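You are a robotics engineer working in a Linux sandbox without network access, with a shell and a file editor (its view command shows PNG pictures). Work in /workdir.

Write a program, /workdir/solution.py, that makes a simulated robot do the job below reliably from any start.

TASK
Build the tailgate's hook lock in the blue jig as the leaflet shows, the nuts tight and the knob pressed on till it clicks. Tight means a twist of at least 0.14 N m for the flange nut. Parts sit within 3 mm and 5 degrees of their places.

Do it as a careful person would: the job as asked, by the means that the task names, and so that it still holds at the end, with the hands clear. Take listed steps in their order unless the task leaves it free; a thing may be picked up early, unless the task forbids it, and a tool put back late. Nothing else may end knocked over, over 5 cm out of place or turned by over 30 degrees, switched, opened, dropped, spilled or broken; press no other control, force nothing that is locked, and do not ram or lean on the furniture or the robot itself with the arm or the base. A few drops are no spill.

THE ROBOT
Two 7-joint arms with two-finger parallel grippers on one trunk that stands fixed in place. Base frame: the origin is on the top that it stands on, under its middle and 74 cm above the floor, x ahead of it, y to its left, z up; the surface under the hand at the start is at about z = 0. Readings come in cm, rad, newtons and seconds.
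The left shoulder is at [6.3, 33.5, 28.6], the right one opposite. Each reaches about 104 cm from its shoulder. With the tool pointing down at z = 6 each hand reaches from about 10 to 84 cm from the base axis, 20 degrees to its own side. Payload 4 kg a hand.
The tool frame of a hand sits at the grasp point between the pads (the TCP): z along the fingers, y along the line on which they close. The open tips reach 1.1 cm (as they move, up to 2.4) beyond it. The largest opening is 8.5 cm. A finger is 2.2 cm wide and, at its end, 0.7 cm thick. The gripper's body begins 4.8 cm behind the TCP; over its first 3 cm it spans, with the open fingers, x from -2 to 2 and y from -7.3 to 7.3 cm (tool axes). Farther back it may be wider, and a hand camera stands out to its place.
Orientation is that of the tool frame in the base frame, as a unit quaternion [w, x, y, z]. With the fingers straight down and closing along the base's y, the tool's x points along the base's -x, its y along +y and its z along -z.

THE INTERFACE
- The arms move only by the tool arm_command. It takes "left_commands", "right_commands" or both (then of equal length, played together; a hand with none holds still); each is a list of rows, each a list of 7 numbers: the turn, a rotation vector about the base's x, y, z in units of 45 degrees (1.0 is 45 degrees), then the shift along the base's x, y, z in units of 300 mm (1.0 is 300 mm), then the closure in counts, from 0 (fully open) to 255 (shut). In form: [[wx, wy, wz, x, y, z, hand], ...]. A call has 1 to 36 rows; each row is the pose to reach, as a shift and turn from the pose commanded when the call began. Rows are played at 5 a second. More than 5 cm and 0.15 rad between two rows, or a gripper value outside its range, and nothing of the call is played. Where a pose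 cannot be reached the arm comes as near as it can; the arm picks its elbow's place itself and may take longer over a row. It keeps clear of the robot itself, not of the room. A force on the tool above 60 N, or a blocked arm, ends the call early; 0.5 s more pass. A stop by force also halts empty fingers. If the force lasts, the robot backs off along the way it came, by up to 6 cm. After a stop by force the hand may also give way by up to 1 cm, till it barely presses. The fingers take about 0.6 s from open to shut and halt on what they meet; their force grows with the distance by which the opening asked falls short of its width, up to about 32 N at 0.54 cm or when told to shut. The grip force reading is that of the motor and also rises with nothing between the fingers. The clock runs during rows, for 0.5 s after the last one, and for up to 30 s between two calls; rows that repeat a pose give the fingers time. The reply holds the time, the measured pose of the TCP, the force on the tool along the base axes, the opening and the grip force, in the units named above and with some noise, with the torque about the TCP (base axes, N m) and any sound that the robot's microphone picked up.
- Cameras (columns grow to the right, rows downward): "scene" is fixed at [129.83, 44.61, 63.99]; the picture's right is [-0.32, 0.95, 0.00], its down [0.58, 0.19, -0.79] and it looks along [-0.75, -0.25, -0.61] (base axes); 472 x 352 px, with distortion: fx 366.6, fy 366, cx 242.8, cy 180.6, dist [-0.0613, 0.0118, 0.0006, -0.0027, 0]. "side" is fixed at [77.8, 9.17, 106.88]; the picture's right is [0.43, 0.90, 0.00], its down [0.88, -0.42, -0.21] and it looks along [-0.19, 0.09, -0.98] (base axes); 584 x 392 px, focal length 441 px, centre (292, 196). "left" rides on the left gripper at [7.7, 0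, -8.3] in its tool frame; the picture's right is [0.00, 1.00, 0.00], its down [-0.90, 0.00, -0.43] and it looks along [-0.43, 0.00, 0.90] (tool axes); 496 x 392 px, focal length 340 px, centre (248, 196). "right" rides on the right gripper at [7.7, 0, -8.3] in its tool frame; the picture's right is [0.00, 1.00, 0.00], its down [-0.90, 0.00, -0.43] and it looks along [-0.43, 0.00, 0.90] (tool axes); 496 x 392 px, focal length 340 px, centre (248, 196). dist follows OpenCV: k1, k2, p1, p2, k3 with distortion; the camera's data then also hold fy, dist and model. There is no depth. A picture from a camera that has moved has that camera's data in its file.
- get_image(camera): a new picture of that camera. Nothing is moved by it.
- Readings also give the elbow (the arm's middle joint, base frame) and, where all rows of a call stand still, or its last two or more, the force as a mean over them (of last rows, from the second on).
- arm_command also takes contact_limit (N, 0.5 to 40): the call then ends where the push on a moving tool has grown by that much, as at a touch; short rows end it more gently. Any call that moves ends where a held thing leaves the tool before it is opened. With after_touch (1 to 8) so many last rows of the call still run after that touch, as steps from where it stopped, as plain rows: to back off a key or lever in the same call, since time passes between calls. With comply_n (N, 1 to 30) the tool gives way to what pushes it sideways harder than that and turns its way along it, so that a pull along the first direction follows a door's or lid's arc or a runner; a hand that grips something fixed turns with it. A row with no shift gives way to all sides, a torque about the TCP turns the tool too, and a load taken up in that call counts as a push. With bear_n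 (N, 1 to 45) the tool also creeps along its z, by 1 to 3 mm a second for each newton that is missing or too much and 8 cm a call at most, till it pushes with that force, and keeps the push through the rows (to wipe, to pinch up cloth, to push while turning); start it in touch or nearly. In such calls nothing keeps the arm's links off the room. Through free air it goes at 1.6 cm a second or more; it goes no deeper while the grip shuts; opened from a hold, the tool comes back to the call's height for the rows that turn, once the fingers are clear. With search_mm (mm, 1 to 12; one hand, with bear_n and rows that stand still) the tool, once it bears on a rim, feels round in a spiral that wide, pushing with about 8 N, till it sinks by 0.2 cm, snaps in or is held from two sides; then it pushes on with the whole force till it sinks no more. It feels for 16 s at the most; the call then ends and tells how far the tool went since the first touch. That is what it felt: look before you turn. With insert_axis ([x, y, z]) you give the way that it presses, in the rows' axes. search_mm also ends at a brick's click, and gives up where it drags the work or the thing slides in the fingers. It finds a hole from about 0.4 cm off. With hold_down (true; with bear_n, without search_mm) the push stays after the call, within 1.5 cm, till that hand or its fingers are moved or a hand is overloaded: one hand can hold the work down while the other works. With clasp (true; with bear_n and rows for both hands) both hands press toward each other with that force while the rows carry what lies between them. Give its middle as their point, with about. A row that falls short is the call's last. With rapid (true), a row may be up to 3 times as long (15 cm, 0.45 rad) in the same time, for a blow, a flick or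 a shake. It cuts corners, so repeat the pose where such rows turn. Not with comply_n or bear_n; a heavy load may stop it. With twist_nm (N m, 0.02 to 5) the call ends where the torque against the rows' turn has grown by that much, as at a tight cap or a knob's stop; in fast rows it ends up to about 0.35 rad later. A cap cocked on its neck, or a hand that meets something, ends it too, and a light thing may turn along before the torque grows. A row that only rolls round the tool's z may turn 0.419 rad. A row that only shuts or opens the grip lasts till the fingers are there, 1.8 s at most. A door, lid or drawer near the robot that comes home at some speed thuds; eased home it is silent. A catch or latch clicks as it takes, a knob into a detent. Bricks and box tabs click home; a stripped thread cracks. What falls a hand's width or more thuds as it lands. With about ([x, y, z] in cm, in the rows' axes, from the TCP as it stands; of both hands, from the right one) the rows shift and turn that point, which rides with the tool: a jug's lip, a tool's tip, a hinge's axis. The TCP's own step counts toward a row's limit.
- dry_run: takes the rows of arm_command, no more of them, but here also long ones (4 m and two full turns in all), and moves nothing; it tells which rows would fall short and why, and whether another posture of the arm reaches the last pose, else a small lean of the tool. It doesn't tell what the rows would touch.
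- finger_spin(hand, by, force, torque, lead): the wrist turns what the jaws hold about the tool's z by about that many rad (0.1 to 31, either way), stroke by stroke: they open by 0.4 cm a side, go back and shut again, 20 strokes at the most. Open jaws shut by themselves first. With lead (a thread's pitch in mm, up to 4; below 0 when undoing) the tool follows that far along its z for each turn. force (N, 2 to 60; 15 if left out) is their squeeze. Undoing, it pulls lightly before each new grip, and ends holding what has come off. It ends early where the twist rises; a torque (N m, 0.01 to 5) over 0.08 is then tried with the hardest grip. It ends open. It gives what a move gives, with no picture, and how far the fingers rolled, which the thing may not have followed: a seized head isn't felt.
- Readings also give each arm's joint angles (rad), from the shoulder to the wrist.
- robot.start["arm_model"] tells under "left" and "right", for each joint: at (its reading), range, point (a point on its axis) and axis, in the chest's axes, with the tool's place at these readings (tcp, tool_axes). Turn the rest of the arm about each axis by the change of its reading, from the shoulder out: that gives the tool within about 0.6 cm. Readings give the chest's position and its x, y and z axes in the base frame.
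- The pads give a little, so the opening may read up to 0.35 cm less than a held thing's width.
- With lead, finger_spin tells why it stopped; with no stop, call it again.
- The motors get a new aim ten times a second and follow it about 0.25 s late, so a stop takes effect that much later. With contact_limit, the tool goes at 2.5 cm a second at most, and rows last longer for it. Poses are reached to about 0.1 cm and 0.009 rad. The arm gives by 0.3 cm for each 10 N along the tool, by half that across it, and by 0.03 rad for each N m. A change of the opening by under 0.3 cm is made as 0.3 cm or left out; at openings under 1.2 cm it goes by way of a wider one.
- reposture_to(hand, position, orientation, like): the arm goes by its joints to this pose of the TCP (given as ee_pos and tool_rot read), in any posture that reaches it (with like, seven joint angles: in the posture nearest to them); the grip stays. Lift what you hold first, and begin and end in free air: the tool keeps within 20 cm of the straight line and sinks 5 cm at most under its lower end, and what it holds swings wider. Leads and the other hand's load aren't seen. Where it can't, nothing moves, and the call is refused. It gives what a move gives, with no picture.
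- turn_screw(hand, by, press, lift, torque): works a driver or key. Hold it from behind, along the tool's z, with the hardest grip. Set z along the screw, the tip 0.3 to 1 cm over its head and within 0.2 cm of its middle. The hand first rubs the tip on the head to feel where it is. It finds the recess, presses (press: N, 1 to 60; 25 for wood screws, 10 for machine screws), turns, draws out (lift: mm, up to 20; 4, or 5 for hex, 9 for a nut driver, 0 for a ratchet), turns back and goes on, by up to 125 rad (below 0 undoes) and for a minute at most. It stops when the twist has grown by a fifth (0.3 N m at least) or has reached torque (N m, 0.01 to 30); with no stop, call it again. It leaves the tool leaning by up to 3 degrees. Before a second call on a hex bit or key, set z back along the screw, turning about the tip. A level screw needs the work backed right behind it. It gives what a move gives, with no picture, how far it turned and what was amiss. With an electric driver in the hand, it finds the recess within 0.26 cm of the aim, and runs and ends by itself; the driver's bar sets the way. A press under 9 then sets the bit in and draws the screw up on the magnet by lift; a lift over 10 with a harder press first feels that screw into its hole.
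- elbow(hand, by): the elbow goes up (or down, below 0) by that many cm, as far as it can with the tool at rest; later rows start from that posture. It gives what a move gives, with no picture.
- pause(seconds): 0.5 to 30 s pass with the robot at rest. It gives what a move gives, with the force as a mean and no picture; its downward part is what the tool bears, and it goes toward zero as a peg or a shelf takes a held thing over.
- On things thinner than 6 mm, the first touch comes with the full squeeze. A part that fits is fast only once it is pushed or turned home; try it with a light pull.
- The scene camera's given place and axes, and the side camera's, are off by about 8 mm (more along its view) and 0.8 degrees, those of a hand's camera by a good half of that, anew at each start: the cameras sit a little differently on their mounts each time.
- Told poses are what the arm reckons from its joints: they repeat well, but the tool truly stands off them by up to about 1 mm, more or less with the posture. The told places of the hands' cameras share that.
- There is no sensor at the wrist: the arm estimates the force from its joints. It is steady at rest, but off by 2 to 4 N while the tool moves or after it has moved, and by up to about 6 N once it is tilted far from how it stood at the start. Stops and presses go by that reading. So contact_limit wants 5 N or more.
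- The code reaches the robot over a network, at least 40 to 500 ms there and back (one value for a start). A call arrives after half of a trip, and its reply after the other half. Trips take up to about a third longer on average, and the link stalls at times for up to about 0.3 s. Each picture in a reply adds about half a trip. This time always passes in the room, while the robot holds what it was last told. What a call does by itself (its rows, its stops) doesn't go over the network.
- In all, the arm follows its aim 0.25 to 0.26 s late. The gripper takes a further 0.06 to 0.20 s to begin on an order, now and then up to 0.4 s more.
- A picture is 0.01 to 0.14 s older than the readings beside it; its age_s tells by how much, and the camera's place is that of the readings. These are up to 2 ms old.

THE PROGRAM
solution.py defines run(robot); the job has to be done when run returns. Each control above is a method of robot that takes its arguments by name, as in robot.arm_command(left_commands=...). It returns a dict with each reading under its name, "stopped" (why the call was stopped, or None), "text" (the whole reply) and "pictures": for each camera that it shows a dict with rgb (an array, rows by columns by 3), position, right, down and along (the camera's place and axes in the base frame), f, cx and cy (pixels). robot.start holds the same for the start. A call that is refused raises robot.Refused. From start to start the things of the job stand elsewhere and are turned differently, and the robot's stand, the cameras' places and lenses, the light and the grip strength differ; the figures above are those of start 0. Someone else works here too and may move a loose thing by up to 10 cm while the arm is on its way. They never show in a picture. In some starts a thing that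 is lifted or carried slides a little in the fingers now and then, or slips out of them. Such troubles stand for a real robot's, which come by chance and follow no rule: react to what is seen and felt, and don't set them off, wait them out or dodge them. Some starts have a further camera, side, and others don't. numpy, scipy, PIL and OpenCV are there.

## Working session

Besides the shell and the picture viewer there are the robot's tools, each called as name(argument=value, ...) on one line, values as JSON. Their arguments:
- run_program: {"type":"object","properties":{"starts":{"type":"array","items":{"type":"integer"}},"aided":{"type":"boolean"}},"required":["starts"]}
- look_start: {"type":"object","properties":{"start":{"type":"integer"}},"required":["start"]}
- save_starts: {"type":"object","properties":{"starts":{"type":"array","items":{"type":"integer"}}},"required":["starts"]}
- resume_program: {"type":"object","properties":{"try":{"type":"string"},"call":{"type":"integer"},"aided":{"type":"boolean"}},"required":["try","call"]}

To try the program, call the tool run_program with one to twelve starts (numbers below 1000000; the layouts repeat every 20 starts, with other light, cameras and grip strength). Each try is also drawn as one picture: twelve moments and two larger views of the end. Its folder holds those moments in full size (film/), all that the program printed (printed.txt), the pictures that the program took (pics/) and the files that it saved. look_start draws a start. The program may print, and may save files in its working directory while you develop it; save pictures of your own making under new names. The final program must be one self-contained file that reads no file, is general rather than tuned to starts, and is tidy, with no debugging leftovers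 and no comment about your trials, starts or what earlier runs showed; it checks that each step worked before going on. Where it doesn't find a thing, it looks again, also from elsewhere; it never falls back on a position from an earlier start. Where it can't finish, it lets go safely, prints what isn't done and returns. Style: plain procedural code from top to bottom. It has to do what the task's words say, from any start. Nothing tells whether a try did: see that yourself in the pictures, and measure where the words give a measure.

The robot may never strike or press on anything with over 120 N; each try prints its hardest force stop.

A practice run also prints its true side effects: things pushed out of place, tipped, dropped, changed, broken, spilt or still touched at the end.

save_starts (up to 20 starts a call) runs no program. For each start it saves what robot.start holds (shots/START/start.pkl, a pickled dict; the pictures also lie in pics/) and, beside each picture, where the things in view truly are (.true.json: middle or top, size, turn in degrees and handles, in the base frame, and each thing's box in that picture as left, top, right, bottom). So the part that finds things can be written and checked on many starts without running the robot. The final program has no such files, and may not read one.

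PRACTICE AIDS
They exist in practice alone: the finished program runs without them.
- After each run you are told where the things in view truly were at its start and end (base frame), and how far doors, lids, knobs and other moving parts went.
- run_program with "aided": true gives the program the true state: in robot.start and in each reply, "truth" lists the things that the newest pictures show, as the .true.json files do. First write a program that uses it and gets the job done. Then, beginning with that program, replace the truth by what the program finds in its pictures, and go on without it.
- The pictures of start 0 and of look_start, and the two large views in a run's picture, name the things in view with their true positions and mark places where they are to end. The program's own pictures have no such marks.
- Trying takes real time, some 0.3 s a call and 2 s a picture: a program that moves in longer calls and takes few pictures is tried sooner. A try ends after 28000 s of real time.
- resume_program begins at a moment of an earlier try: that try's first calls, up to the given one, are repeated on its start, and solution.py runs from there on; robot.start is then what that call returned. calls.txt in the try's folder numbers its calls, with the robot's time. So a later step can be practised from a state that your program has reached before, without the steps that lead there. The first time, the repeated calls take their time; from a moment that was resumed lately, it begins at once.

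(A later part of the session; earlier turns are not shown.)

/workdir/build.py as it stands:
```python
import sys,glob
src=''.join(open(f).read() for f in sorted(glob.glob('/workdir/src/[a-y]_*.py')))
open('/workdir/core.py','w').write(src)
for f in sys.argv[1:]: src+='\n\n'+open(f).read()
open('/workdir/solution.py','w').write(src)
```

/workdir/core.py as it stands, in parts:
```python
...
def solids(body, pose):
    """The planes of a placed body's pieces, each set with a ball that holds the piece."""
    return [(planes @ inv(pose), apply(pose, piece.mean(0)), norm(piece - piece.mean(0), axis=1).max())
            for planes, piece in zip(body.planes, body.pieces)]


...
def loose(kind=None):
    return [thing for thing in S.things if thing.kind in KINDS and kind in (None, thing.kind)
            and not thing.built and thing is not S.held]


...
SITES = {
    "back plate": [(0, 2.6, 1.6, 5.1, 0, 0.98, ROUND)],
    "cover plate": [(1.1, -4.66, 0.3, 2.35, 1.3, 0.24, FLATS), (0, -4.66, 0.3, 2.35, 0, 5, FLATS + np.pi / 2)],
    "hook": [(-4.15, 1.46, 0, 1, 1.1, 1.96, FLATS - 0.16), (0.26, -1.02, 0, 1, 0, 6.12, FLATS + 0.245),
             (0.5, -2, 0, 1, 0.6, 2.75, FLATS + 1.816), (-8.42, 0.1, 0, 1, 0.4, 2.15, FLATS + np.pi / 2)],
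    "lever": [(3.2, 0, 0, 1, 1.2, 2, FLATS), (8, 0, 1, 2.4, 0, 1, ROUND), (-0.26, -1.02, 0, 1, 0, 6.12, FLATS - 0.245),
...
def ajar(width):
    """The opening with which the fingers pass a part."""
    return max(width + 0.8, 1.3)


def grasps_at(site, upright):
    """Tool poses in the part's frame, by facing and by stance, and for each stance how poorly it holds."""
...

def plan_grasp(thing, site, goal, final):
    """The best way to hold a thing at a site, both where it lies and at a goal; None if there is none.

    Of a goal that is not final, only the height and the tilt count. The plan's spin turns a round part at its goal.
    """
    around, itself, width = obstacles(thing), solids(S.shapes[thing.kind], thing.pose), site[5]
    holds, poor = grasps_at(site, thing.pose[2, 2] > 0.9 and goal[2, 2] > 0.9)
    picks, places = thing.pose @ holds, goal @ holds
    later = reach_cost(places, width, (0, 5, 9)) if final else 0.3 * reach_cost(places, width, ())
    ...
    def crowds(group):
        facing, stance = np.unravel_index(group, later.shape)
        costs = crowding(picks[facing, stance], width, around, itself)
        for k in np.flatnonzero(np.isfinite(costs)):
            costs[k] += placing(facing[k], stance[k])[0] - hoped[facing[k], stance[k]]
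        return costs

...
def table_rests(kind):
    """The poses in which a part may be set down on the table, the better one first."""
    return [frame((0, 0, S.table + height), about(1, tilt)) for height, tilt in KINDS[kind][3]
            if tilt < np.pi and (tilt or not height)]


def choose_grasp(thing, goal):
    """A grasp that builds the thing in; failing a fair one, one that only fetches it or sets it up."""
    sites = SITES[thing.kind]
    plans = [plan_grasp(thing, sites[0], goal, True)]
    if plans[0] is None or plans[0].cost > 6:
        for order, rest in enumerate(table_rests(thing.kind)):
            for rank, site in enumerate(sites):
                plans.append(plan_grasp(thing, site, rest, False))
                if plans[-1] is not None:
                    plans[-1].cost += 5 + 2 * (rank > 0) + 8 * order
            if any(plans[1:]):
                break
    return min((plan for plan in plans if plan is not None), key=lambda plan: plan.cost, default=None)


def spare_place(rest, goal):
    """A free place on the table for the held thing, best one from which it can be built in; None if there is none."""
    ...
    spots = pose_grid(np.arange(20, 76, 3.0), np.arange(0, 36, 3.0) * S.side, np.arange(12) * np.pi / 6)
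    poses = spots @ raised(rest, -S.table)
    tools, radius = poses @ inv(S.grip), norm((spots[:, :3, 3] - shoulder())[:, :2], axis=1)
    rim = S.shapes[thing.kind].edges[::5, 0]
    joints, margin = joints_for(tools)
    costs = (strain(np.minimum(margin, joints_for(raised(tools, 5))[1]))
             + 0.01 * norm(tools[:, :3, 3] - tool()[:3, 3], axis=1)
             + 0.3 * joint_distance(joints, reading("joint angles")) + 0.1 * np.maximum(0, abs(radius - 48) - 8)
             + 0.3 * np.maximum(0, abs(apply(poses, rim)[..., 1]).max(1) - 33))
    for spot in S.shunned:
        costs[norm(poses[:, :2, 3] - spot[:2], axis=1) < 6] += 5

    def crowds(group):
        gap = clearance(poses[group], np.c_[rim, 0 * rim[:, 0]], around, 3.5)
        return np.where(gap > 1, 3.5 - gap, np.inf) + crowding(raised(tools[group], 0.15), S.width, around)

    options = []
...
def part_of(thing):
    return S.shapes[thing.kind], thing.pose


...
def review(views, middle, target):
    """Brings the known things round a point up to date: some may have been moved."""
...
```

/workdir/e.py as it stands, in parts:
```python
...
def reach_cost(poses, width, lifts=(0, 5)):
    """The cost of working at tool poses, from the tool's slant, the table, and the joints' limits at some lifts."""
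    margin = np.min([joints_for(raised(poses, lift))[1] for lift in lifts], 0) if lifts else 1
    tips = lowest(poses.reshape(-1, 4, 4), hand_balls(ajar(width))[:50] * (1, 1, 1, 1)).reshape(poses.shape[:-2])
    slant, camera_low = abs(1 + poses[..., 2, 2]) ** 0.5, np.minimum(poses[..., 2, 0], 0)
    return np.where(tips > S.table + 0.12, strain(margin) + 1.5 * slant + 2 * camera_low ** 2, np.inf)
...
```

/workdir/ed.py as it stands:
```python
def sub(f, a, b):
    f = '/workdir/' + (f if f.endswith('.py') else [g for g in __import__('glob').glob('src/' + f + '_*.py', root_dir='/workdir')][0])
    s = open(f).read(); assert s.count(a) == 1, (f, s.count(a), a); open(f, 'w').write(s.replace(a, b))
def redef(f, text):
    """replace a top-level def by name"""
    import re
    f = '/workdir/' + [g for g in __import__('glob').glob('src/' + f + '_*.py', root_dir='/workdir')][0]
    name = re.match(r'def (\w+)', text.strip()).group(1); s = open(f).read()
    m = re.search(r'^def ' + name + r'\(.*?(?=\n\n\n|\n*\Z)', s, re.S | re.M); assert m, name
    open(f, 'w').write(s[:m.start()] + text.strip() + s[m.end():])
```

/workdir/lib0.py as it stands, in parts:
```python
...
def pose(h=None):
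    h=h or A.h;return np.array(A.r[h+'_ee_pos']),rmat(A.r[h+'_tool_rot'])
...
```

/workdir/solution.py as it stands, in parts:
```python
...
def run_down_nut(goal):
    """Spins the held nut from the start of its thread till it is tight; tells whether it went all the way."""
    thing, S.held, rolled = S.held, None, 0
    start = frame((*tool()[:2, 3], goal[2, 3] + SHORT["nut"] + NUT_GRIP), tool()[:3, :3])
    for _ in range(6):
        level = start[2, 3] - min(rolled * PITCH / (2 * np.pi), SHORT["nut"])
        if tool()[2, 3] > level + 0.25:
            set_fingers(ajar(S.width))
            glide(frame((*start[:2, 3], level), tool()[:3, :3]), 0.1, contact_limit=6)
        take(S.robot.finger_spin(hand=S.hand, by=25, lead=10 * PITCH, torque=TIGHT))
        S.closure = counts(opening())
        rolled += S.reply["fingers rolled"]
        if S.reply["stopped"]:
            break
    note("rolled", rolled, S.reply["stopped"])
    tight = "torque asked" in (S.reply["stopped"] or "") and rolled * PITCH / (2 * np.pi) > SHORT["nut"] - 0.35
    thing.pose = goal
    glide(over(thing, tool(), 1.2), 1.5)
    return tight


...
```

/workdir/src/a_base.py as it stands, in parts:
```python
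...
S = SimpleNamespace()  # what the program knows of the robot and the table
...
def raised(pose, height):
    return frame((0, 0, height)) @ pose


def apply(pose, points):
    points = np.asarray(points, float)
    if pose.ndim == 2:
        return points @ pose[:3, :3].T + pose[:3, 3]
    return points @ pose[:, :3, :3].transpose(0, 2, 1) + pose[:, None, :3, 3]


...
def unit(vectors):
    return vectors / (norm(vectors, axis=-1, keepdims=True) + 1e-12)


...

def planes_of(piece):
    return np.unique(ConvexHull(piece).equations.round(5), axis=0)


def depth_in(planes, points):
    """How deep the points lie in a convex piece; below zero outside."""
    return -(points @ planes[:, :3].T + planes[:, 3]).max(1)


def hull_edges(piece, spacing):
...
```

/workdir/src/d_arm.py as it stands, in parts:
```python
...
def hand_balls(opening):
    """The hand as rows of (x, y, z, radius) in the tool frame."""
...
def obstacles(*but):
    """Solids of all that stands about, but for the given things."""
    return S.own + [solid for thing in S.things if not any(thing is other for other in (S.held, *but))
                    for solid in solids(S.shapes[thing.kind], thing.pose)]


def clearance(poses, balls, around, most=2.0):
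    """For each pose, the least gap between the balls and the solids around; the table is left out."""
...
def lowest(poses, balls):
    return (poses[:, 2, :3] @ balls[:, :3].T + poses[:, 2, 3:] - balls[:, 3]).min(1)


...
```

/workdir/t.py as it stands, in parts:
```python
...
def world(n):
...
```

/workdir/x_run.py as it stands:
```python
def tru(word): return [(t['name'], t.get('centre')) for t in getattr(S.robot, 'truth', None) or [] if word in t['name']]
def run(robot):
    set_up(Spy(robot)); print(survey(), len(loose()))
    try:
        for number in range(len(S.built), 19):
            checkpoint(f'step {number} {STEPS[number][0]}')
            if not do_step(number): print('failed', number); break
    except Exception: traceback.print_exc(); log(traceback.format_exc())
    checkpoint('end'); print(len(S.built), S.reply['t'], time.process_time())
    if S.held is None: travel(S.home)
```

View /workdir/v/a.png

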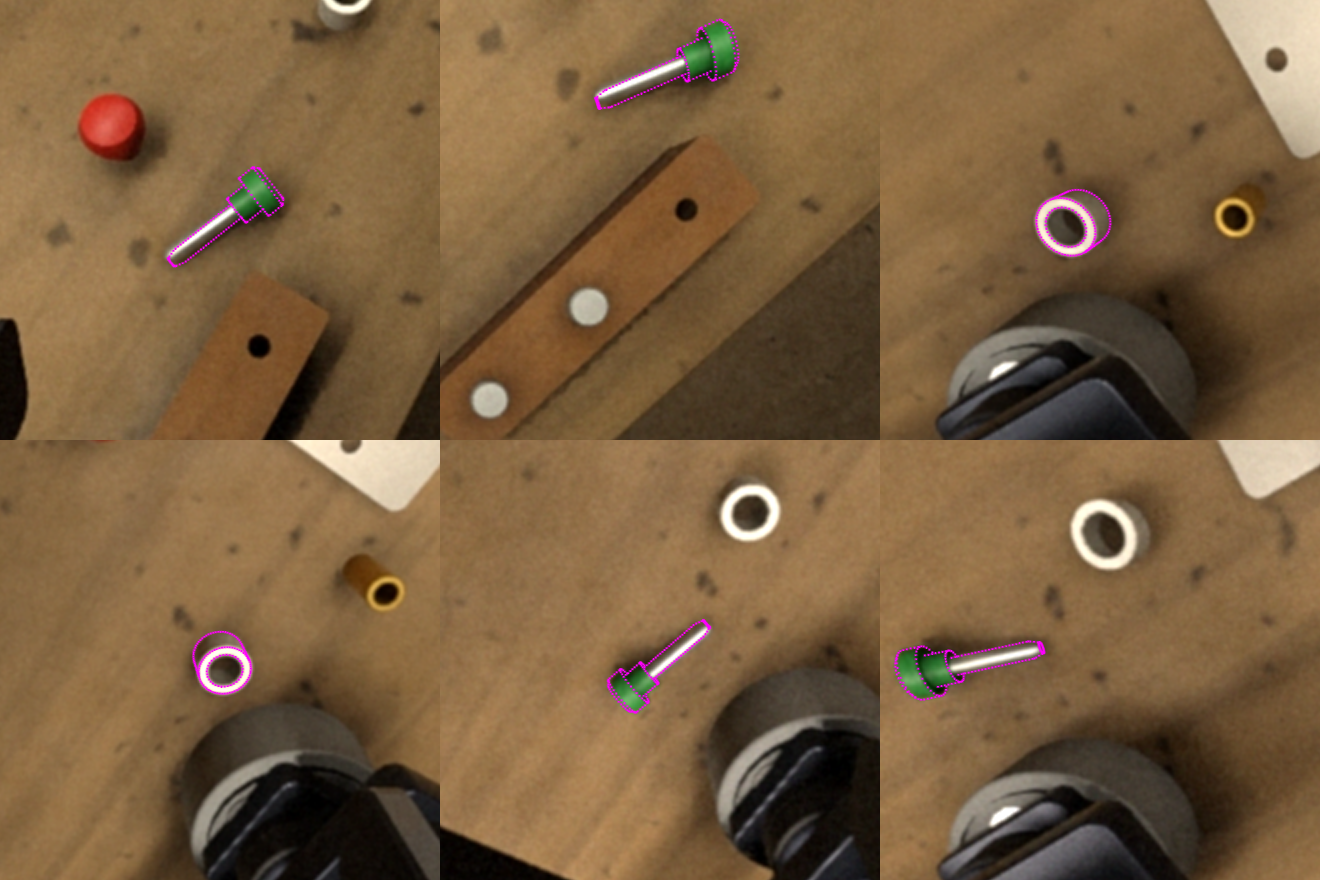

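```bash
cd /workdir && cat > t3.py <<'E'
exec(open('t.py').read().split("if __name__")[0])
V=world(3); th=loose('safety pin')[0]
S.things=[t for t in S.things if t.kind in('jig','leaflet','pin block','knob','safety pin','washer stand')]
holds,poor=grasps_at(SITES['safety pin'][0],False); picks=th.pose@holds; print(holds.shape)
rc=reach_cost(picks,2.2); ok=np.isfinite(rc); print(ok.sum(), ok.sum(1))
P=picks[ok]; b=hand_balls(3.0)
for lift in (0,.7,2,4.5):
    L=raised(P,lift); g=clearance(L,b,obstacles(th),1.); lo=lowest(L,b)-S.table; it=clearance(L,b,solids(*part_of(th)),.5)
    print(lift,(g>.1).sum(),(lo>.1).sum(),(it>.12).sum(),((g>.1)&(lo>.1)&(it>.12)).sum(), g[(lo>.1)&(it>.12)].max())
print(S.table, apply(th.pose,(0,0,5.2)))
E
python t3.py
```

```text
(24, 3862, 4, 4)
1832 [487 243  31   0   0   0   0   0   0   1  40 222 487  55   3   0   0   0   0   0   0   1  40 222]
0 0 461 1832 0 -0.09987296313834615
0.7 78 524 1720 78 0.6001270368591209
2 439 609 1630 437 1.0
4.5 841 741 1736 740 1.0
-0.005430328575993928 [ 89.51  -29.511   1.129]
```

```bash
cd /workdir && cat > e.py <<'E'
exec(open('ed.py').read())
redef('a', '''
def planes_of(piece):
    """The planes that bound a convex piece; a box also gets some across its edges, to tell distances better."""
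    planes = np.unique(ConvexHull(piece).equations.round(5), axis=0)
    if len(planes) > 6:
        return planes
    normals = unit(np.array([way for way in np.ndindex(3, 3, 3) if way.count(1) < 2]) - 1.0)
    return np.vstack([planes, np.c_[normals, -(piece @ normals.T).max(0)]])
''')
redef('g', '''
def crowding(poses, width, around, itself=(), graze=0.0):
    """The cost of bringing the fingers down to tool poses among the solids around, astride the part itself."""
    costs, balls = np.zeros(len(poses)), hand_balls(ajar(width))
    for lift, wanted in ((0, 0.25), (0.7, 0.7), (2, 1), (4.5, 1)):
        left = np.isfinite(costs)
        if left.any():
            lifted = raised(poses[left], lift)
            gap = np.minimum(clearance(lifted, balls, around, 1.0) + graze, lowest(lifted, balls) - S.table)
            clear = (gap > 0.1) & (clearance(lifted, balls, itself, 0.5) > 0.12)
            costs[left] += np.where(clear, 2.5 * np.maximum(0, wanted + graze - gap), np.inf)
    return costs
''')
sub('g', "def plan_grasp(thing, site, goal, final):", "def plan_grasp(thing, site, goal, final, graze=0.0):")
sub('g', "costs = crowding(picks[facing, stance], width, around, itself)", "costs = crowding(picks[facing, stance], width, around, itself, graze)")
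redef('g', '''
def choose_grasp(thing, goal):
    """A grasp that builds the thing in; failing a fair one, one that only fetches it or sets it up."""
    direct = plan_grasp(thing, SITES[thing.kind][0], goal, True)
    if direct is not None and direct.cost < 6:
        return direct
    for graze in (0, 0.35):
        for rest in table_rests(thing.kind):
            plans = [plan_grasp(thing, site, rest, False, graze) for site in SITES[thing.kind]]
            options = [(plan.cost + 5 + 2 * (rank > 0), plan) for rank, plan in enumerate(plans) if plan is not None]
            if direct is not None:
                options.append((direct.cost, direct))
            if options:
                return min(options, key=lambda option: option[0])[1]
    return None
''')
sub('g', "0.3 * np.maximum(0, abs(apply(poses, rim)[..., 1]).max(1) - 33))", "0.2 * np.maximum(0, abs(apply(poses, rim)[..., 1]).max(1) - 28))")
E
python e.py && python build.py && (timeout 550 python t.py 2 18 > o1.txt 2>&1 & timeout 550 python t.py 3 15 > o2.txt 2>&1; wait); cat o1.txt o2.txt; python build.py dev.py x_run.py; grep -n "keys\|rolled" dev.py | head
```

```text
2 57s back plate[85,2] c5.0 l48 | S:lever[92,33] c2.3 l56 w1 | >[70,23] c0.9 l0 | S:collar[5,7] c7.8 l-48 | slow 26 | >[40,3] c3.3 l-26 | S:safety pin[27,18] c0.4 l-7 | >[38,3] c1.9 l-9
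18 17s S:nut[6,26] c3.5 l-40 w1.95 | >[29,6] c0.0 l-0 | S:safety pin[1,9] c10.0 l40 | >[53,3] c2.1 l-9
3 32s S:cover plate[81,-10] c2.8 l24 w5 | >[22,1] c0.1 l-0 | S:safety pin[87,-29] c4.9 l32 | >[51,-2] c1.9 l-25
15 33s S:lever[91,24] c1.9 l32 w1 | >[64,27] c1.1 l0 | collar[9,1] c5.6 l40 | S:nut[19,19] c1.1 l-16 | >[29,0] c0.0 l0 | S:safety pin[31,28] c3.3 l12 | slow 16 | >[33,2] c2.2 l-17
```

```bash
cd /workdir && cat > e.py <<'E'
exec(open('ed.py').read())
sub('i', '''rolled += S.reply["fingers rolled"]''', '''rolled += float(S.reply["text"].split("fingers rolled:")[1].split()[0])''')
E
python e.py && python build.py dev.py x_run.py && python -m pyflakes solution.py 2>&1 | head
```

```text
python3.13: No module named pyflakes
```

run_program(starts=[0,1,4,9,8,12], aided=true)

```text
start 0: the program ran to its end; ended at 602 s after 299 calls; force stops 0; side effects: none; picture: runs/022_start0/film.png
truly, at the start (base frame, cm): back plate middle [82.4, -2.2, 2.8], turned 140.0 degrees; lock hook middle [88.6, 16.7, 0.5], turned -33.0 degrees; lock lever middle [84.0, 30.6, 1.4], turned 149.0 degrees; link bar middle [70.0, 22.5, 0.4], turned 111.0 degrees; pivot bush middle [36.1, 32.9, 1.7], turned 175.0 degrees; thrust washer middle [51.0, 31.5, 1.4], turned 180.0 degrees; spacer collar middle [39.8, 36.2, 0.9], turned -83.0 degrees; link pin middle [27.5, 33.0, 3.9], turned 180.0 degrees; pivot bush middle [41.4, 24.6, 1.7], turned 140.0 degrees; thrust washer middle [45.0, 31.5, 1.4], turned 180.0 degrees; spacer collar middle [8.2, 11.0, 0.9], turned 162.0 degrees; link pin middle [22.0, 33.0, 3.9], turned -180.0 degrees; rubber buffer middle [55.3, 4.6, 1.7], turned -59.0 degrees; cover plate middle [23.6, 16.3, 1.2], turned -176.0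 degrees; safety pin middle [12.4, 20.2, 0.8], turned 0.0 degrees; flange nut middle [56.5, 26.0, 0.7], turned -85.0 degrees
truly, at the end (base frame, cm): back plate middle [49.3, 15.9, 3.8], turned -180.0 degrees; lock hook middle [95.6, 17.4, 0.5], turned -41.0 degrees; lock lever middle [42.4, 17.0, 3.1], turned 180.0 degrees; link bar middle [70.0, 22.5, 0.4], turned 111.0 degrees; pivot bush middle [45.9, 15.7, 3.0], turned -41.0 degrees; thrust washer middle [54.2, 15.8, 1.5], turned -45.0 degrees; spacer collar middle [39.8, 36.2, 0.9], turned -83.0 degrees; link pin middle [27.5, 33.0, 3.9], turned 180.0 degrees; pivot bush middle [54.3, 15.8, 3.0], turned -55.0 degrees; thrust washer middle [45.9, 15.7, 1.5], turned -76.0 degrees; spacer collar middle [8.2, 11.0, 0.9], turned 162.0 degrees; link pin middle [22.0, 33.0, 3.9], turned -180.0 degrees; rubber buffer middle [50.1, 13.2, 3.0], turned -69.0 degrees; cover plate middle [23.6, 16.3, 1.2], turned -176.0 degrees; safety pin middle [12.4, 20.2, 0.8], turned 0.0 degrees; flange nut middle [56.5, 26.0, 0.7], turned -85.0 degrees
True 21
failed 7
7 597.1 37.493425846

start 1: the program ran to its end; ended at 2070 s after 950 calls; force stops 0; side effects: none; picture: runs/022_start1/film.png
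truly, at the start (base frame, cm): back plate middle [19.9, -9.0, 2.8], turned 29.0 degrees; lock hook middle [32.2, -31.9, 0.5], turned 155.0 degrees; lock lever middle [18.0, -25.6, 1.4], turned -81.0 degrees; link bar middle [63.6, -38.4, 0.4], turned -8.0 degrees; pivot bush middle [62.3, -3.7, 1.7], turned 140.0 degrees; thrust washer middle [49.0, -31.5, 1.4], turned 0.0 degrees; spacer collar middle [60.4, -29.1, 0.9], turned -56.0 degrees; link pin middle [72.5, -33.0, 3.9], turned 0.0 degrees; pivot bush middle [61.4, -33.5, 1.7], turned 107.0 degrees; thrust washer middle [54.5, -31.1, 1.4], turned -2.0 degrees; spacer collar middle [100.1, -24.7, 0.9], turned -17.0 degrees; link pin middle [78.0, -33.0, 3.9], turned 0.0 degrees; rubber buffer middle [32.7, -19.9, 1.7], turned -72.0 degrees; cover plate middle [77.5, -11.9, 1.2], turned -166.0 degrees; safety pin middle [92.5, -26.3, 0.8], turned 89.0 degrees; flange nut middle [65.7, -27.1, 0.7], turned 72.0 degrees
truly, at the end (base frame, cm): back plate middle [48.4, -14.6, 4.4], turned -10.0 degrees; lock hook middle [39.6, -14.1, 2.5], turned -3.0 degrees; lock lever middle [55.2, -16.7, 3.6], turned -5.0 degrees; link bar middle [47.3, -17.5, 3.6], turned -12.0 degrees; pivot bush middle [51.7, -15.1, 3.6], turned 172.0 degrees; thrust washer middle [51.7, -15.1, 2.1], turned -160.0 degrees; spacer collar middle [43.4, -13.6, 4.1], turned -28.0 degrees; link pin middle [50.6, -18.3, 3.8], turned -109.0 degrees; thrust washer middle [52.9, -31.0, 0.9], turned 14.0 degrees; spacer collar middle [51.7, -15.1, 4.3], turned 81.0 degrees; link pin middle [44.0, -16.8, 3.5], turned 13.0 degrees; rubber buffer middle [48.0, -11.7, 3.6], turned -7.0 degrees; cover plate middle [48.8, -15.1, 6.4], turned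 -10.0 degrees; safety pin middle [92.5, -26.3, 0.8], turned 89.0 degrees; flange nut middle [43.5, -13.6, 6.3], turned -58.0 degrees; flange nut middle [61.9, -25.7, 1.0], turned -64.0 degrees
True 21
failed 16
16 2062.8 237.419097065

start 4: the program ran to its end; ended at 1505 s after 653 calls; force stops 0; side effects: none; picture: runs/022_start4/film.png
truly, at the start (base frame, cm): back plate middle [95.5, 7.2, 2.8], turned 179.0 degrees; lock hook middle [82.8, 19.1, 0.5], turned -11.0 degrees; lock lever middle [83.7, 31.8, 1.4], turned -102.0 degrees; link bar middle [68.5, 0.3, 0.4], turned 12.0 degrees; pivot bush middle [47.3, 26.4, 1.7], turned 135.0 degrees; thrust washer middle [56.2, 31.2, 1.4], turned -177.0 degrees; spacer collar middle [15.0, 34.8, 0.9], turned 32.0 degrees; link pin middle [32.5, 33.0, 3.9], turned 180.0 degrees; pivot bush middle [22.1, 22.0, 1.7], turned 168.0 degrees; thrust washer middle [50.0, 31.5, 1.4], turned 180.0 degrees; spacer collar middle [43.2, 31.7, 0.9], turned -41.0 degrees; link pin middle [27.0, 33.0, 3.9], turned -180.0 degrees; rubber buffer middle [53.1, -0.4, 1.7], turned -53.0 degrees; cover plate middle [22.9, 8.2, 1.2], turned 46.0 degrees; safety pin middle [35.7, 21.2, 0.8], turned -163.0 degrees; flange nut middle [8.6, 12.4, 0.7], turned -146.0 degrees
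truly, at the end (base frame, cm): back plate middle [54.2, 15.9, 3.8], turned 180.0 degrees; lock hook middle [63.0, 16.5, 2.2], turned -180.0 degrees; lock lever middle [47.3, 17.1, 3.1], turned 180.0 degrees; link bar middle [55.0, 18.9, 3.1], turned 180.0 degrees; pivot bush middle [59.2, 15.8, 2.9], turned -60.0 degrees; thrust washer middle [59.2, 15.7, 1.5], turned -30.0 degrees; spacer collar middle [50.8, 15.7, 3.6], turned 133.0 degrees; pivot bush middle [50.9, 15.7, 3.0], turned -69.0 degrees; thrust washer middle [50.9, 15.8, 1.5], turned -151.0 degrees; rubber buffer middle [55.1, 13.2, 3.0], turned -60.0 degrees; cover plate middle [53.8, 16.2, 5.8], turned 180.0 degrees; safety pin middle [31.1, 26.5, 2.9], turned -99.0 degrees; flange nut middle [59.2, 15.7, 5.6], turned -167.0 degrees; flange nut middle [55.0, 13.1, 5.6], turned 13.0 degrees; flange nut middle [50.8, 15.7, 5.6], turned 134.0 degrees; lever knob middle [28.6, 20.5, 1.8], turned -3.0 degrees
True 21
failed 17
17 1498.5 81.617931354

start 9: the program ran to its end; ended at 1321 s after 511 calls; force stops 0; side effects: hl safety is still touched; picture: runs/022_start9/film.png
truly, at the start (base frame, cm): back plate middle [88.7, 13.8, 2.8], turned -130.0 degrees; lock hook middle [74.9, 31.6, 0.5], turned 81.0 degrees; lock lever middle [94.3, 31.4, 1.4], turned -176.0 degrees; link bar middle [63.0, 34.6, 0.4], turned 148.0 degrees; pivot bush middle [32.4, 30.3, 1.7], turned 156.0 degrees; thrust washer middle [51.0, 31.5, 1.4], turned 180.0 degrees; spacer collar middle [39.9, 3.8, 0.9], turned 137.0 degrees; link pin middle [27.5, 33.0, 3.9], turned 180.0 degrees; pivot bush middle [51.7, 26.1, 1.7], turned -60.0 degrees; thrust washer middle [45.0, 31.5, 1.4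], turned 180.0 degrees; spacer collar middle [12.3, 23.0, 0.9], turned -51.0 degrees; link pin middle [22.0, 33.0, 3.9], turned -180.0 degrees; rubber buffer middle [20.0, 22.7, 1.7], turned 100.0 degrees; cover plate middle [17.4, -2.3, 1.2], turned -65.0 degrees; safety pin middle [27.3, 25.1, 0.8], turned -83.0 degrees; flange nut middle [0.3, 23.1, 0.7], turned 58.0 degrees
truly, at the end (base frame, cm): back plate middle [49.1, 15.9, 3.8], turned 180.0 degrees; lock hook middle [57.9, 16.4, 2.2], turned 180.0 degrees; lock lever middle [42.3, 17.1, 3.1], turned 180.0 degrees; link bar middle [50.0, 18.9, 3.1], turned 179.0 degrees; pivot bush middle [45.8, 15.7, 3.0], turned -51.0 degrees; thrust washer middle [54.2, 15.7, 1.5], turned 162.0 degrees; spacer collar middle [54.2, 15.6, 3.6], turned 166.0 degrees; link pin middle [46.6, 19.0, 3.1], turned 40.0 degrees; thrust washer middle [45.7, 15.7, 1.5], turned 29.0 degrees; spacer collar middle [45.7, 15.8, 3.6], turned -111.0 degrees; link pin middle [53.4, 18.8, 3.1], turned 150.0 degrees; rubber buffer middle [49.9, 13.1, 3.0], turned 38.0 degrees; cover plate middle [48.7, 16.2, 5.8], turned 179.0 degrees; safety pin middle [42.7, 15.7, 20.0], turned 109.0 degrees; flange nut middle [49.9, 13.1, 5.6], turned 12.0 degrees; flange nut middle [54.1, 15.7, 5.6], turned -47.0 degrees
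True 21
failed 17
17 1320.5 74.424662387

start 8: the program ran to its end; ended at 1390 s after 526 calls; force stops 0; side effects: hl safety is still touched; picture: runs/022_start8/film.png
truly, at the start (base frame, cm): back plate middle [81.0, 0.5, 2.8], turned -74.0 degrees; lock hook middle [78.1, 19.4, 0.5], turned 141.0 degrees; lock lever middle [93.3, 25.5, 1.4], turned 158.0 degrees; link bar middle [62.2, 33.8, 0.4], turned 161.0 degrees; pivot bush middle [13.5, 5.3, 1.7], turned -13.0 degrees; thrust washer middle [51.0, 31.5, 1.4], turned 180.0 degrees; spacer collar middle [37.0, 35.9, 0.9], turned 124.0 degrees; pivot bush middle [29.2, 28.2, 1.7], turned -173.0 degrees; thrust washer middle [44.5, 32.0, 1.4], turned -176.0 degrees; spacer collar middle [18.8, 23.5, 0.9], turned 154.0 degrees; rubber buffer middle [11.9, 19.3, 1.7], turned -118.0 degrees; cover plate middle [24.3, 12.5, 1.2], turned -173.0 degrees; safety pin middle [20.1, -7.1, 0.8], turned 36.0 degrees; flange nut middle [6.7, 12.7, 0.7], turned -100.0 degrees; flange nut middle [23.7, 0.0, 0.7], turned 34.0 degrees; flange nut middle [27.2, 23.5, 0.7], turned -169.0 degrees
truly, at the end (base frame, cm): back plate middle [49.2, 15.8, 3.8], turned 180.0 degrees; lock hook middle [58.0, 16.3, 2.2], turned 179.0 degrees; lock lever middle [42.3, 17.0, 3.1], turned 179.0 degrees; link bar middle [50.1, 18.9, 3.1], turned -180.0 degrees; pivot bush middle [54.2, 15.7, 2.9], turned -147.0 degrees; thrust washer middle [54.1, 15.6, 1.5], turned -118.0 degrees; spacer collar middle [54.1, 15.7, 3.6], turned -57.0 degrees; pivot bush middle [45.8, 15.7, 3.0], turned -48.0 degrees; thrust washer middle [45.8, 15.7, 1.5], turned 76.0 degrees; spacer collar middle [45.8, 15.7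, 3.6], turned -80.0 degrees; rubber buffer middle [50.0, 13.0, 3.0], turned -143.0 degrees; cover plate middle [48.6, 16.2, 5.8], turned 180.0 degrees; safety pin middle [42.7, 15.7, 19.9], turned 83.0 degrees; flange nut middle [50.0, 13.1, 5.6], turned -49.0 degrees; flange nut middle [54.2, 15.7, 5.6], turned -49.0 degrees; flange nut middle [45.8, 15.7, 5.6], turned 74.0 degrees
True 21
failed 17
17 1389.5 73.583779908

start 12: the program ran to its end; ended at 1728 s after 696 calls; force stops 0; side effects: none; picture: runs/022_start12/film.png
truly, at the start (base frame, cm): back plate middle [14.2, 0.6, 2.8], turned -62.0 degrees; lock hook middle [22.8, -28.0, 0.5], turned 33.0 degrees; lock lever middle [31.6, -7.0, 1.4], turned 60.0 degrees; link bar middle [37.8, -31.1, 0.4], turned 81.0 degrees; pivot bush middle [53.5, -26.1, 1.7], turned -173.0 degrees; thrust washer middle [49.0, -31.5, 1.4], turned 0.0 degrees; spacer collar middle [98.9, -7.8, 0.9], turned -48.0 degrees; link pin middle [72.5, -33.0, 3.9], turned 0.0 degrees; pivot bush middle [76.8, -28.0, 1.7], turned -122.0 degrees; thrust washer middle [54.8, -31.0, 1.4], turned 1.0 degrees; spacer collar middle [79.8, -23.5, 0.9], turned 58.0 degrees; link pin middle [78.0, -33.0, 3.9], turned 0.0 degrees; rubber buffer middle [60.9, -1.3, 1.7], turned 156.0 degrees; cover plate middle [85.5, -8.3, 1.2], turned -118.0 degrees; safety pin middle [65.2, -30.2, 0.8], turned -153.0 degrees; flange nut middle [70.8, -10.3, 0.7], turned 91.0 degrees
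truly, at the end (base frame, cm): back plate middle [43.5, -7.7, 4.0], turned 56.0 degrees; lock hook middle [39.0, -15.5, 3.6], turned 56.0 degrees; lock lever middle [48.4, -2.8, 2.5], turned 54.0 degrees; link bar middle [45.5, -10.1, 3.7], turned 56.0 degrees; pivot bush middle [45.3, -4.9, 2.8], turned -148.0 degrees; thrust washer middle [45.2, -5.1, 1.4], turned 146.0 degrees; spacer collar middle [45.3, -4.8, 3.5], turned 58.0 degrees; link pin middle [43.6, -12.9, 4.1], turned 133.0 degrees; pivot bush middle [76.8, -28.0, 1.7], turned -122.0 degrees; thrust washer middle [40.7, -11.9, 2.4], turned 118.0 degrees; spacer collar middle [40.6, -11.6, 4.5], turned 59.0 degrees; link pin middle [47.4, -7.3, 3.4], turned -95.0 degrees; rubber buffer middle [40.8, -6.9, 3.1], turned 4.0 degrees; cover plate middle [44.1, -7.2, 6.0], turned 56.0 degrees; safety pin middle [47.1, -2.2, 3.5], turned 128.0 degrees; flange nut middle [45.3, -4.5, 5.4], turned 8.0 degrees
True 21
failed 18
18 1720.6 159.042008826
```

```bash
cd /workdir && cat > nt.sh <<'E'
#!/bin/bash
# nt.sh run [pattern-from] : only notes and stops
sed -n "/${2:-step 0}/,/${3:-CHECKPOINT.*end}/p" /workdir/runs/$1/log.txt | awk '{ if ($1 ~ /^[0-9]+$/) n=$1 } /^CHECK/{print; next} /REFUSED|out of reach|blocked|left the|click|thud|crack|Trace|Error/{s=$0; sub(/.*op [0-9.]+ [0-9.]+/,"",s); print n, "!", substr(s,1,150); next} /^   #/ && !/# lock/ && !/review.*False/{s=$0; gsub(/ +/," ",s); print n, substr(s,4,170)}'
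E
chmod +x nt.sh; ./nt.sh 022_start0 "step 7" | head -60
```

```text
CHECKPOINT 235 step 7 hook
242 review hook 0.888 [92.207 15.241 0.038] True
242 plan hook 4.126 False [88.994 19.176 2.854] 32.0
244 still 0.004
248 review hook 0.003 [92.365 14.766 0.065] True
252 review hook 0.985 [98.943 15.414 0.049] True
258 review hook 0.982 [98.942 15.438 0.047] True
262 review hook 0.979 [98.938 15.419 0.026] True
268 review hook 0.98 [98.94 15.423 0.056] True
272 review hook 0.982 [98.945 15.42 0.059] True
278 review hook 0.982 [98.951 15.418 0.06 ] True
282 review hook 0.985 [98.935 15.417 0.052] True
288 review hook 0.982 [98.943 15.411 0.054] True
292 review hook 0.985 [98.946 15.421 0.033] True
298 review hook 0.983 [98.946 15.415 0.038] True
CHECKPOINT 298 end
```

```bash
cd /workdir && ./nt.sh 022_start12 "step 3" "step 4"; ./nt.sh 022_start12 "step 17" | head -50; grep missing runs/022_start12/log.txt
```

```text
CHECKPOINT 122 step 3 bush
126 review bush 0.009 [ 53.576 -25.982 0.206] True
139 closer bush 0.537 [ 45.978 -15.596 3.271] [(np.float64(0.83), array([ 45.939, -15.51 , 2.083]), array([-0., 0., 1.]))]
144 review bush 0.842 [ 45.935 -15.508 1.978] True
144 plan bush 3.011 True [ 45.935 -15.508 5.924] 0.0
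147 still 0.679
150 grip bush 0.849 [-0.028 0.019 -0. -0. 0. -0. ] 1.55
152 grip bush 0.906 [ 0.003 -0.019 -0.569 0. -0.001 0. ] 1.55
154 grip bush 0.882 [ 0.004 0.001 -0.004 0. -0.001 0. ] 1.55
156 grip bush 0.882 [ 0.003 -0.001 0.003 0. -0.001 -0. ] 1.55
158 stuck 3.415
160 grip bush 0.862 [ 0.004 -0.013 0.003 0. -0.001 -0. ] 1.55
160 seat [ 0.076 0.029 -0.002 0.001 -0. -0.013] [-1.4 2.8 9. ]
163 settle bush 0.969 [ 0.054 -0.012 -0. -0. 0. -0.002]
CHECKPOINT 163 step 4 washer
CHECKPOINT 473 step 17 safety pin
480 review safety pin 1.005 [ 66.693 -32.538 0.627] True
480 plan safety pin 1.879 True [ 63.805 -27.272 3.137] -25.622
482 still 0.94
485 grip safety pin 0.924 [-0.061 0.01 -0.088 0. -0.002 -0.001] 2.16
487 grip safety pin 0.854 [0.002 0. 0.005 0.001 0. 0.001] 2.16
491 grip safety pin 0.989 [-0.007 -0.02 0.008 -0.001 -0. 0. ] 2.16
493 grip safety pin 0.978 [ 0.011 -0.003 0.008 -0. -0.002 0. ] 2.16
495 stuck 0.223
497 grip safety pin 0.987 [-0.029 0. 0.002 0. 0.004 0. ] 2.16
497 seat [ 0.122 0.046 0.211 0.001 -0.009 0.007] [-7.6 -0.9 8.9]
500 settle safety pin 0.944 [ 0.101 -0.016 0. 0. 0. 0. ]
CHECKPOINT 500 step 18 knob
507 review knob 0.86 [ 91.772 -34.184 0.22 ] True
507 plan knob 1.205 True [ 90.756 -34.482 4.284] 32.0
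509 still 0.837
512 grip knob 0.983 [ 0.006 0.005 0.002 -0. -0. 0. ] 2.92
514 grip knob 0.983 [-0.009 0. 0.09 -0. -0. -0. ] 2.92
517 grip knob 0.983 [ 0.002 -0.007 0.013 0. -0. 0. ] 2.92
519 grip knob 0.965 [-0. -0.001 0.003 -0. -0. -0. ] 2.92
522 grip knob 0.983 [ 0.001 -0.001 0.003 -0. -0. -0. ] 2.92
522 seat [-0.051 -0.012 -0.028 0.002 -0.001 -0.003] [-0.8 0.9 -1.2]
523 pressed 12 0.259 False
524 pressed 18 0.176 False
525 pressed 24 0.17 False
526 pressed 30 0.156 False
532 grip knob 0.473 [ 0. 0.004 -0.144 0. -0. -0. ] 1.89
533 !  stopped in row 2: the arm was blocked | 
533 SLIPPED knob [46.746 0.338 4.857]
534 !  stopped in row 1: the held thing left the tool | 
547 closer knob 0.71 [48.63 3.286 3.669] [(np.float64(0.55), array([49.09 , 4.666, 3.3 ]), array([-0.328, -0.869, 0.37 ])), (np.float64(0.55), array([48.75 , 4.822, 2.785]), 
581 closer knob 0.709 [48.288 2.66 4.398] [(np.float64(0.7), array([46.86 , 4.652, 4.05 ]), array([ 0.613, -0.789, -0.04 ])), (np.float64(0.51), array([47.992, 3.041, 2.171])
586 review knob 0.353 [47.241 3.974 4.97 ] True
599 closer knob 0.445 [49.394 0.969 1.596] [(np.float64(0.55), array([50.861, 4.333, 3.962]), array([-0.286, -0.958, 0.036])), (np.float64(0.49), array([50.759, 3.776, 2.328]
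633 closer knob 0.573 [50.39 1.652 1.917] [(np.float64(0.41), array([50.255, 1.675, 0.374]), array([-0., 0., 1.])), (np.float64(0.33), array([50.093, 1.078, 3.592]), array([ 
695 closer knob 0.484 [49.155 1.955 2.227] []
CHECKPOINT 695 end
   # missing ['bush']
   # missing []
```

```bash
cd /workdir && ./nt.sh 022_start1 "step 12" | cut -c1-130 | head -120
```

```text
CHECKPOINT 541 step 12 collar
547 review collar 0.952 [100.109 -24.678 0.093] True
547 plan collar 2.829 True [ 98.919 -24.66 2.755] 48.0
549 still 0.958
552 grip collar 0.811 [ 0.048 -0.029 -0.001 -0. 0. -0. ] 2.45
554 grip collar 0.867 [-0.01 0.01 -0.11 0. 0. 0. ] 2.45
558 grip collar 0.938 [-0.005 -0.002 -0.035 -0. -0. -0. ] 2.45
560 grip collar 0.878 [-0.004 0.008 -0.077 -0. -0. 0. ] 2.45
562 stuck 1.86
564 grip collar 0.85 [ 0. 0.005 -0.12 0. 0. 0. ] 2.45
564 seat [-0.024 0.183 -0.167 0.009 -0.001 0.001] [ 2.4 -0.5 1.9]
567 settle collar 0.952 [ 0.01 0.082 0. -0. -0. -0.001]
CHECKPOINT 567 step 13 cover plate
573 review cover plate 0.971 [ 78.863 -11.975 0.083] True
573 plan cover plate 0.747 False [76.493 -7.776 3.092] 8.0
575 still 0.971
578 grip cover plate 0.944 [ 0.023 -0.002 -0.116 -0.003 0. 0.002] 0.28
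580 grip cover plate 0.956 [-0.002 -0.01 -0.063 -0.005 0.003 0.001] 0.28
581 ! 581 reposture_to REFUSED it found no way there; nothing moved [32.43   3.386 16.126] [ 1.026  0.531  0.     1.653  0.141  1.
581 ! 581 reposture_to REFUSED it found no way there; nothing moved [56.319  5.509 16.804] [ 0.686  0.866 -0.008  0.968  0.084  1.
581 ! 581 reposture_to REFUSED it found no way there; nothing moved [67.42   0.556 16.521] [ 0.516  1.034 -0.012  0.625  0.055  1.
581 ! 581 reposture_to REFUSED it found no way there; nothing moved [72.209 -3.262 16.227] [ 0.431  1.117 -0.014  0.454  0.04   1.
582 ! 582 reposture_to REFUSED it found no way there; nothing moved [26.43   3.386 16.126] [ 1.142  0.477  0.     1.75   0.133  1.
582 ! 582 reposture_to REFUSED it found no way there; nothing moved [53.26   7.866 17.279] [ 0.744  0.84  -0.008  1.004  0.08   1.
582 ! 582 reposture_to REFUSED it found no way there; nothing moved [66.259  2.304 17.109] [ 0.545  1.022 -0.012  0.631  0.053  1.
582 ! 582 reposture_to REFUSED it found no way there; nothing moved [71.834 -2.242 16.835] [ 0.446  1.113 -0.014  0.445  0.039  1.
582 ! 582 reposture_to REFUSED it found no way there; nothing moved [30.663 -4.782  6.126] [ 0.92   0.604  0.     1.965  0.129  0.
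582 ! 582 reposture_to REFUSED it found no way there; nothing moved [56.875  2.192 10.175] [ 0.633  0.904 -0.008  1.112  0.077  1.
582 ! 582 reposture_to REFUSED it found no way there; nothing moved [68.195 -0.97  13.266] [ 0.49   1.054 -0.012  0.685  0.052  1.
582 ! 582 reposture_to REFUSED it found no way there; nothing moved [72.802 -3.982 14.874] [ 0.418  1.129 -0.014  0.471  0.039  1.
583 ! 583 reposture_to REFUSED it found no way there; nothing moved [72.802 -3.982 14.874] [ 0.418  1.129 -0.014  0.471  0.039  1.
585 grip cover plate 0.248 [ 0.274 0.027 -0.125 0.036 -0.518 0.094] 0.4
587 down 0.182 [44. -3. 0.003]
593 review cover plate 0.367 [44.118 -2.982 0.052] True
597 review cover plate 0.975 [46.198 -2.983 0.061] True
597 plan cover plate 0.052 True [45.106 1.679 2.943] -0.0
599 still 0.915
602 grip cover plate 0.958 [-0.023 -0.016 -0.012 0.003 0. -0.001] 0.28
604 grip cover plate 0.962 [ 0. 0.003 -0.039 0.014 0. -0. ] 0.28
607 grip cover plate 0.944 [ 0.003 0.003 -0.009 0. -0.001 0. ] 0.28
609 grip cover plate 0.946 [-0.001 0.002 0.002 -0.001 -0. -0. ] 0.28
612 grip cover plate 0.954 [ 0.001 -0.014 0.079 -0.017 -0.001 -0. ] 0.28
612 seat [-0.024 -0.019 0.153 0.022 0.007 0.002] [ 2.7 -1.4 1.8]
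615 settle cover plate 0.769 [ 0.004 -0.045 0. 0. -0. 0. ]
CHECKPOINT 615 step 14 nut
620 review nut 0.911 [ 65.667 -27.167 0.076] True
620 plan nut 0.004 True [ 65.667 -27.167 2.769] -0.0
622 still 0.912
625 grip nut 0.958 [ 0.009 -0.013 0. -0. -0.001 0. ] 1.67
627 grip nut 0.93 [-0.001 0.002 0.002 -0. -0. 0. ] 1.67
629 grip nut 0.864 [ 0. 0. 0.001 -0. -0. 0. ] 1.67
631 grip nut 0.92 [-0. -0.003 -0.002 -0. -0. 0. ] 1.67
634 grip nut 0.953 [-0. 0.002 -0.001 -0. -0. -0. ] 1.67
634 seat [-0.051 0.036 0.079 -0.002 0.001 -0.004] [ 0.7 -0.3 2.1]
637 rolled 37.944 the twist at the wrist rose to the torque asked for
639 settle nut 0.91 [-0.045 0.059 0. -0. 0. 0.659]
CHECKPOINT 639 step 15 nut
646 review nut 0.919 [ 74.396 -24.949 0.119] True
646 plan nut 0.004 True [ 74.396 -24.949 2.813] -0.0
648 still 0.836
651 grip nut 0.882 [-0.172 -0.01 -0. 0. 0. -0. ] 1.67
653 grip nut 0.846 [ 0.002 0.001 0.031 -0. 0. 0. ] 1.67
654 !  stopped: the held thing left the tool | 
654 SLIPPED nut [ 69.954 -20.859 6.87 ]
669 ! 669 reposture_to REFUSED it found no way there; nothing moved [ 58.376 -13.     15.79 ] [0.441 0.872 0.    1.018 0.139 1.456
670 ! 670 reposture_to REFUSED it found no way there; nothing moved [ 58.376 -13.     15.79 ] [0.441 0.872 0.    1.018 0.139 1.456
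671 ! 671 reposture_to REFUSED it found no way there; nothing moved [ 58.376 -13.     15.79 ] [0.441 0.872 0.    1.018 0.139 1.456
672 ! 672 reposture_to REFUSED it found no way there; nothing moved [ 58.376 -13.     15.79 ] [0.441 0.872 0.    1.018 0.139 1.456
672 closer nut 0.672 [ 57.839 -13.686 1.85 ] [(np.float64(0.57), array([ 58.144, -17.066, 2.394]), array([-0.048, 0.999, 0.005])),
678 closer nut 0.612 [ 72.451 -21.136 0.739] [(np.float64(0.66), array([ 71.718, -20.805, 1.148]), array([ 0.972, 0.06 , -0.226]))
683 review nut 0.943 [ 92.341 -15.839 0.059] True
683 plan nut 1.977 False [ 91.499 -16.321 2.781] 40.0
685 still 0.884
688 grip nut 0.952 [ 0.135 -0.007 0. -0. -0. 0. ] 1.67
690 grip nut 0.905 [ 0. -0.004 0.129 -0. 0. 0. ] 1.67
694 grip nut 0.84 [ 0.006 0.008 -0.055 0. -0. 0. ] 1.67
696 down 0.171 [44. 0. 0.003]
703 review nut 0.95 [44.055 0.014 0.057] True
703 plan nut 0.004 True [44.054 0.013 2.75 ] 0.02
705 still 0.904
708 grip nut 0.89 [-0.026 -0. -0. -0. -0.001 -0. ] 1.67
710 grip nut 0.914 [ 0.002 -0.004 -0. 0. -0. 0. ] 1.67
712 grip nut 0.929 [ 0.001 -0.001 -0.004 -0. -0. 0. ] 1.67
714 grip nut 0.877 [-0. 0.009 -0.001 -0. -0. -0. ] 1.67
717 grip nut 0.895 [ 0.001 -0.005 -0.006 -0. -0. 0. ] 1.67
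717 seat [-0.029 0.031 0.033 0.003 0.002 0.003] [ 0. 0. -0.3]
720 rolled 37.769 the twist at the wrist rose to the torque asked for
722 settle nut 0.992 [-0.028 -0.027 0. -0. 0. 0.807]
CHECKPOINT 722 step 16 nut
727 review nut 0.676 [ 71.814 -20.75 1.714] True
727 plan nut 0.376 False [ 72.692 -20.572 3.366] 1.205
729 still 0.342
738 review nut 0.532 [ 71.979 -20.877 1.647] True
738 plan nut 2.233 False [ 72.106 -20.733 3.052] 34.325
740 still 0.287
744 review nut 0.804 [ 71.797 -20.703 1.38 ] True
745 plan nut 1.204 False [ 72.502 -20.356 3.121] -6.075
747 still 0.559
750 grip nut 0.635 [ 0.067 0. 0.001 -0. -0. 0. ] 2.17
752 grip nut 0.715 [-0.001 -0.018 0.001 -0. -0. 0. ] 2.17
754 grip nut 0.668 [-0.001 -0.013 0.005 -0. -0. -0. ] 2.17
756 down 0.257 [ 62. -27. 1.083]
762 review nut 0.802 [ 62.225 -27.329 1.423] True
762 plan nut 0.171 False [ 62.127 -28.162 3.083] -2.081
766 still 0.594
769 grip nut 0.669 [-0.1 -0.028 -0. 0. -0. -0. ] 2.2
771 grip nut 0.577 [ 0.001 0.017 -0.237 0. 0. 0. ] 2.2
773 grip nut 0.567 [-0.002 -0.019 0.201 0. 0. 0. ] 2.2
775 down 0.239 [ 62. -27. 1.083]
783 review nut 0.848 [ 61.926 -27.388 1.275] True
783 plan nut 5.007 False [ 61.921 -30.352 2.46 ] 54.75
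785 still 0.953
793 review nut 0.552 [ 61.985 -26.877 1.422] True
793 plan nut 1.775 False [ 61.955 -29.23 3.09 ] -28.137
797 still 0.495
806 review nut 0.508 [ 61.885 -26.326 1.704] True
807 plan nut 2.472 False [ 62.511 -28.545 3.455] 25.387
811 still 0.141
816 review nut 0.532 [ 61.855 -26.139 1.442] True
816 plan nut 5.952 True [ 61.907 -28.796 3.302] 65.745
```

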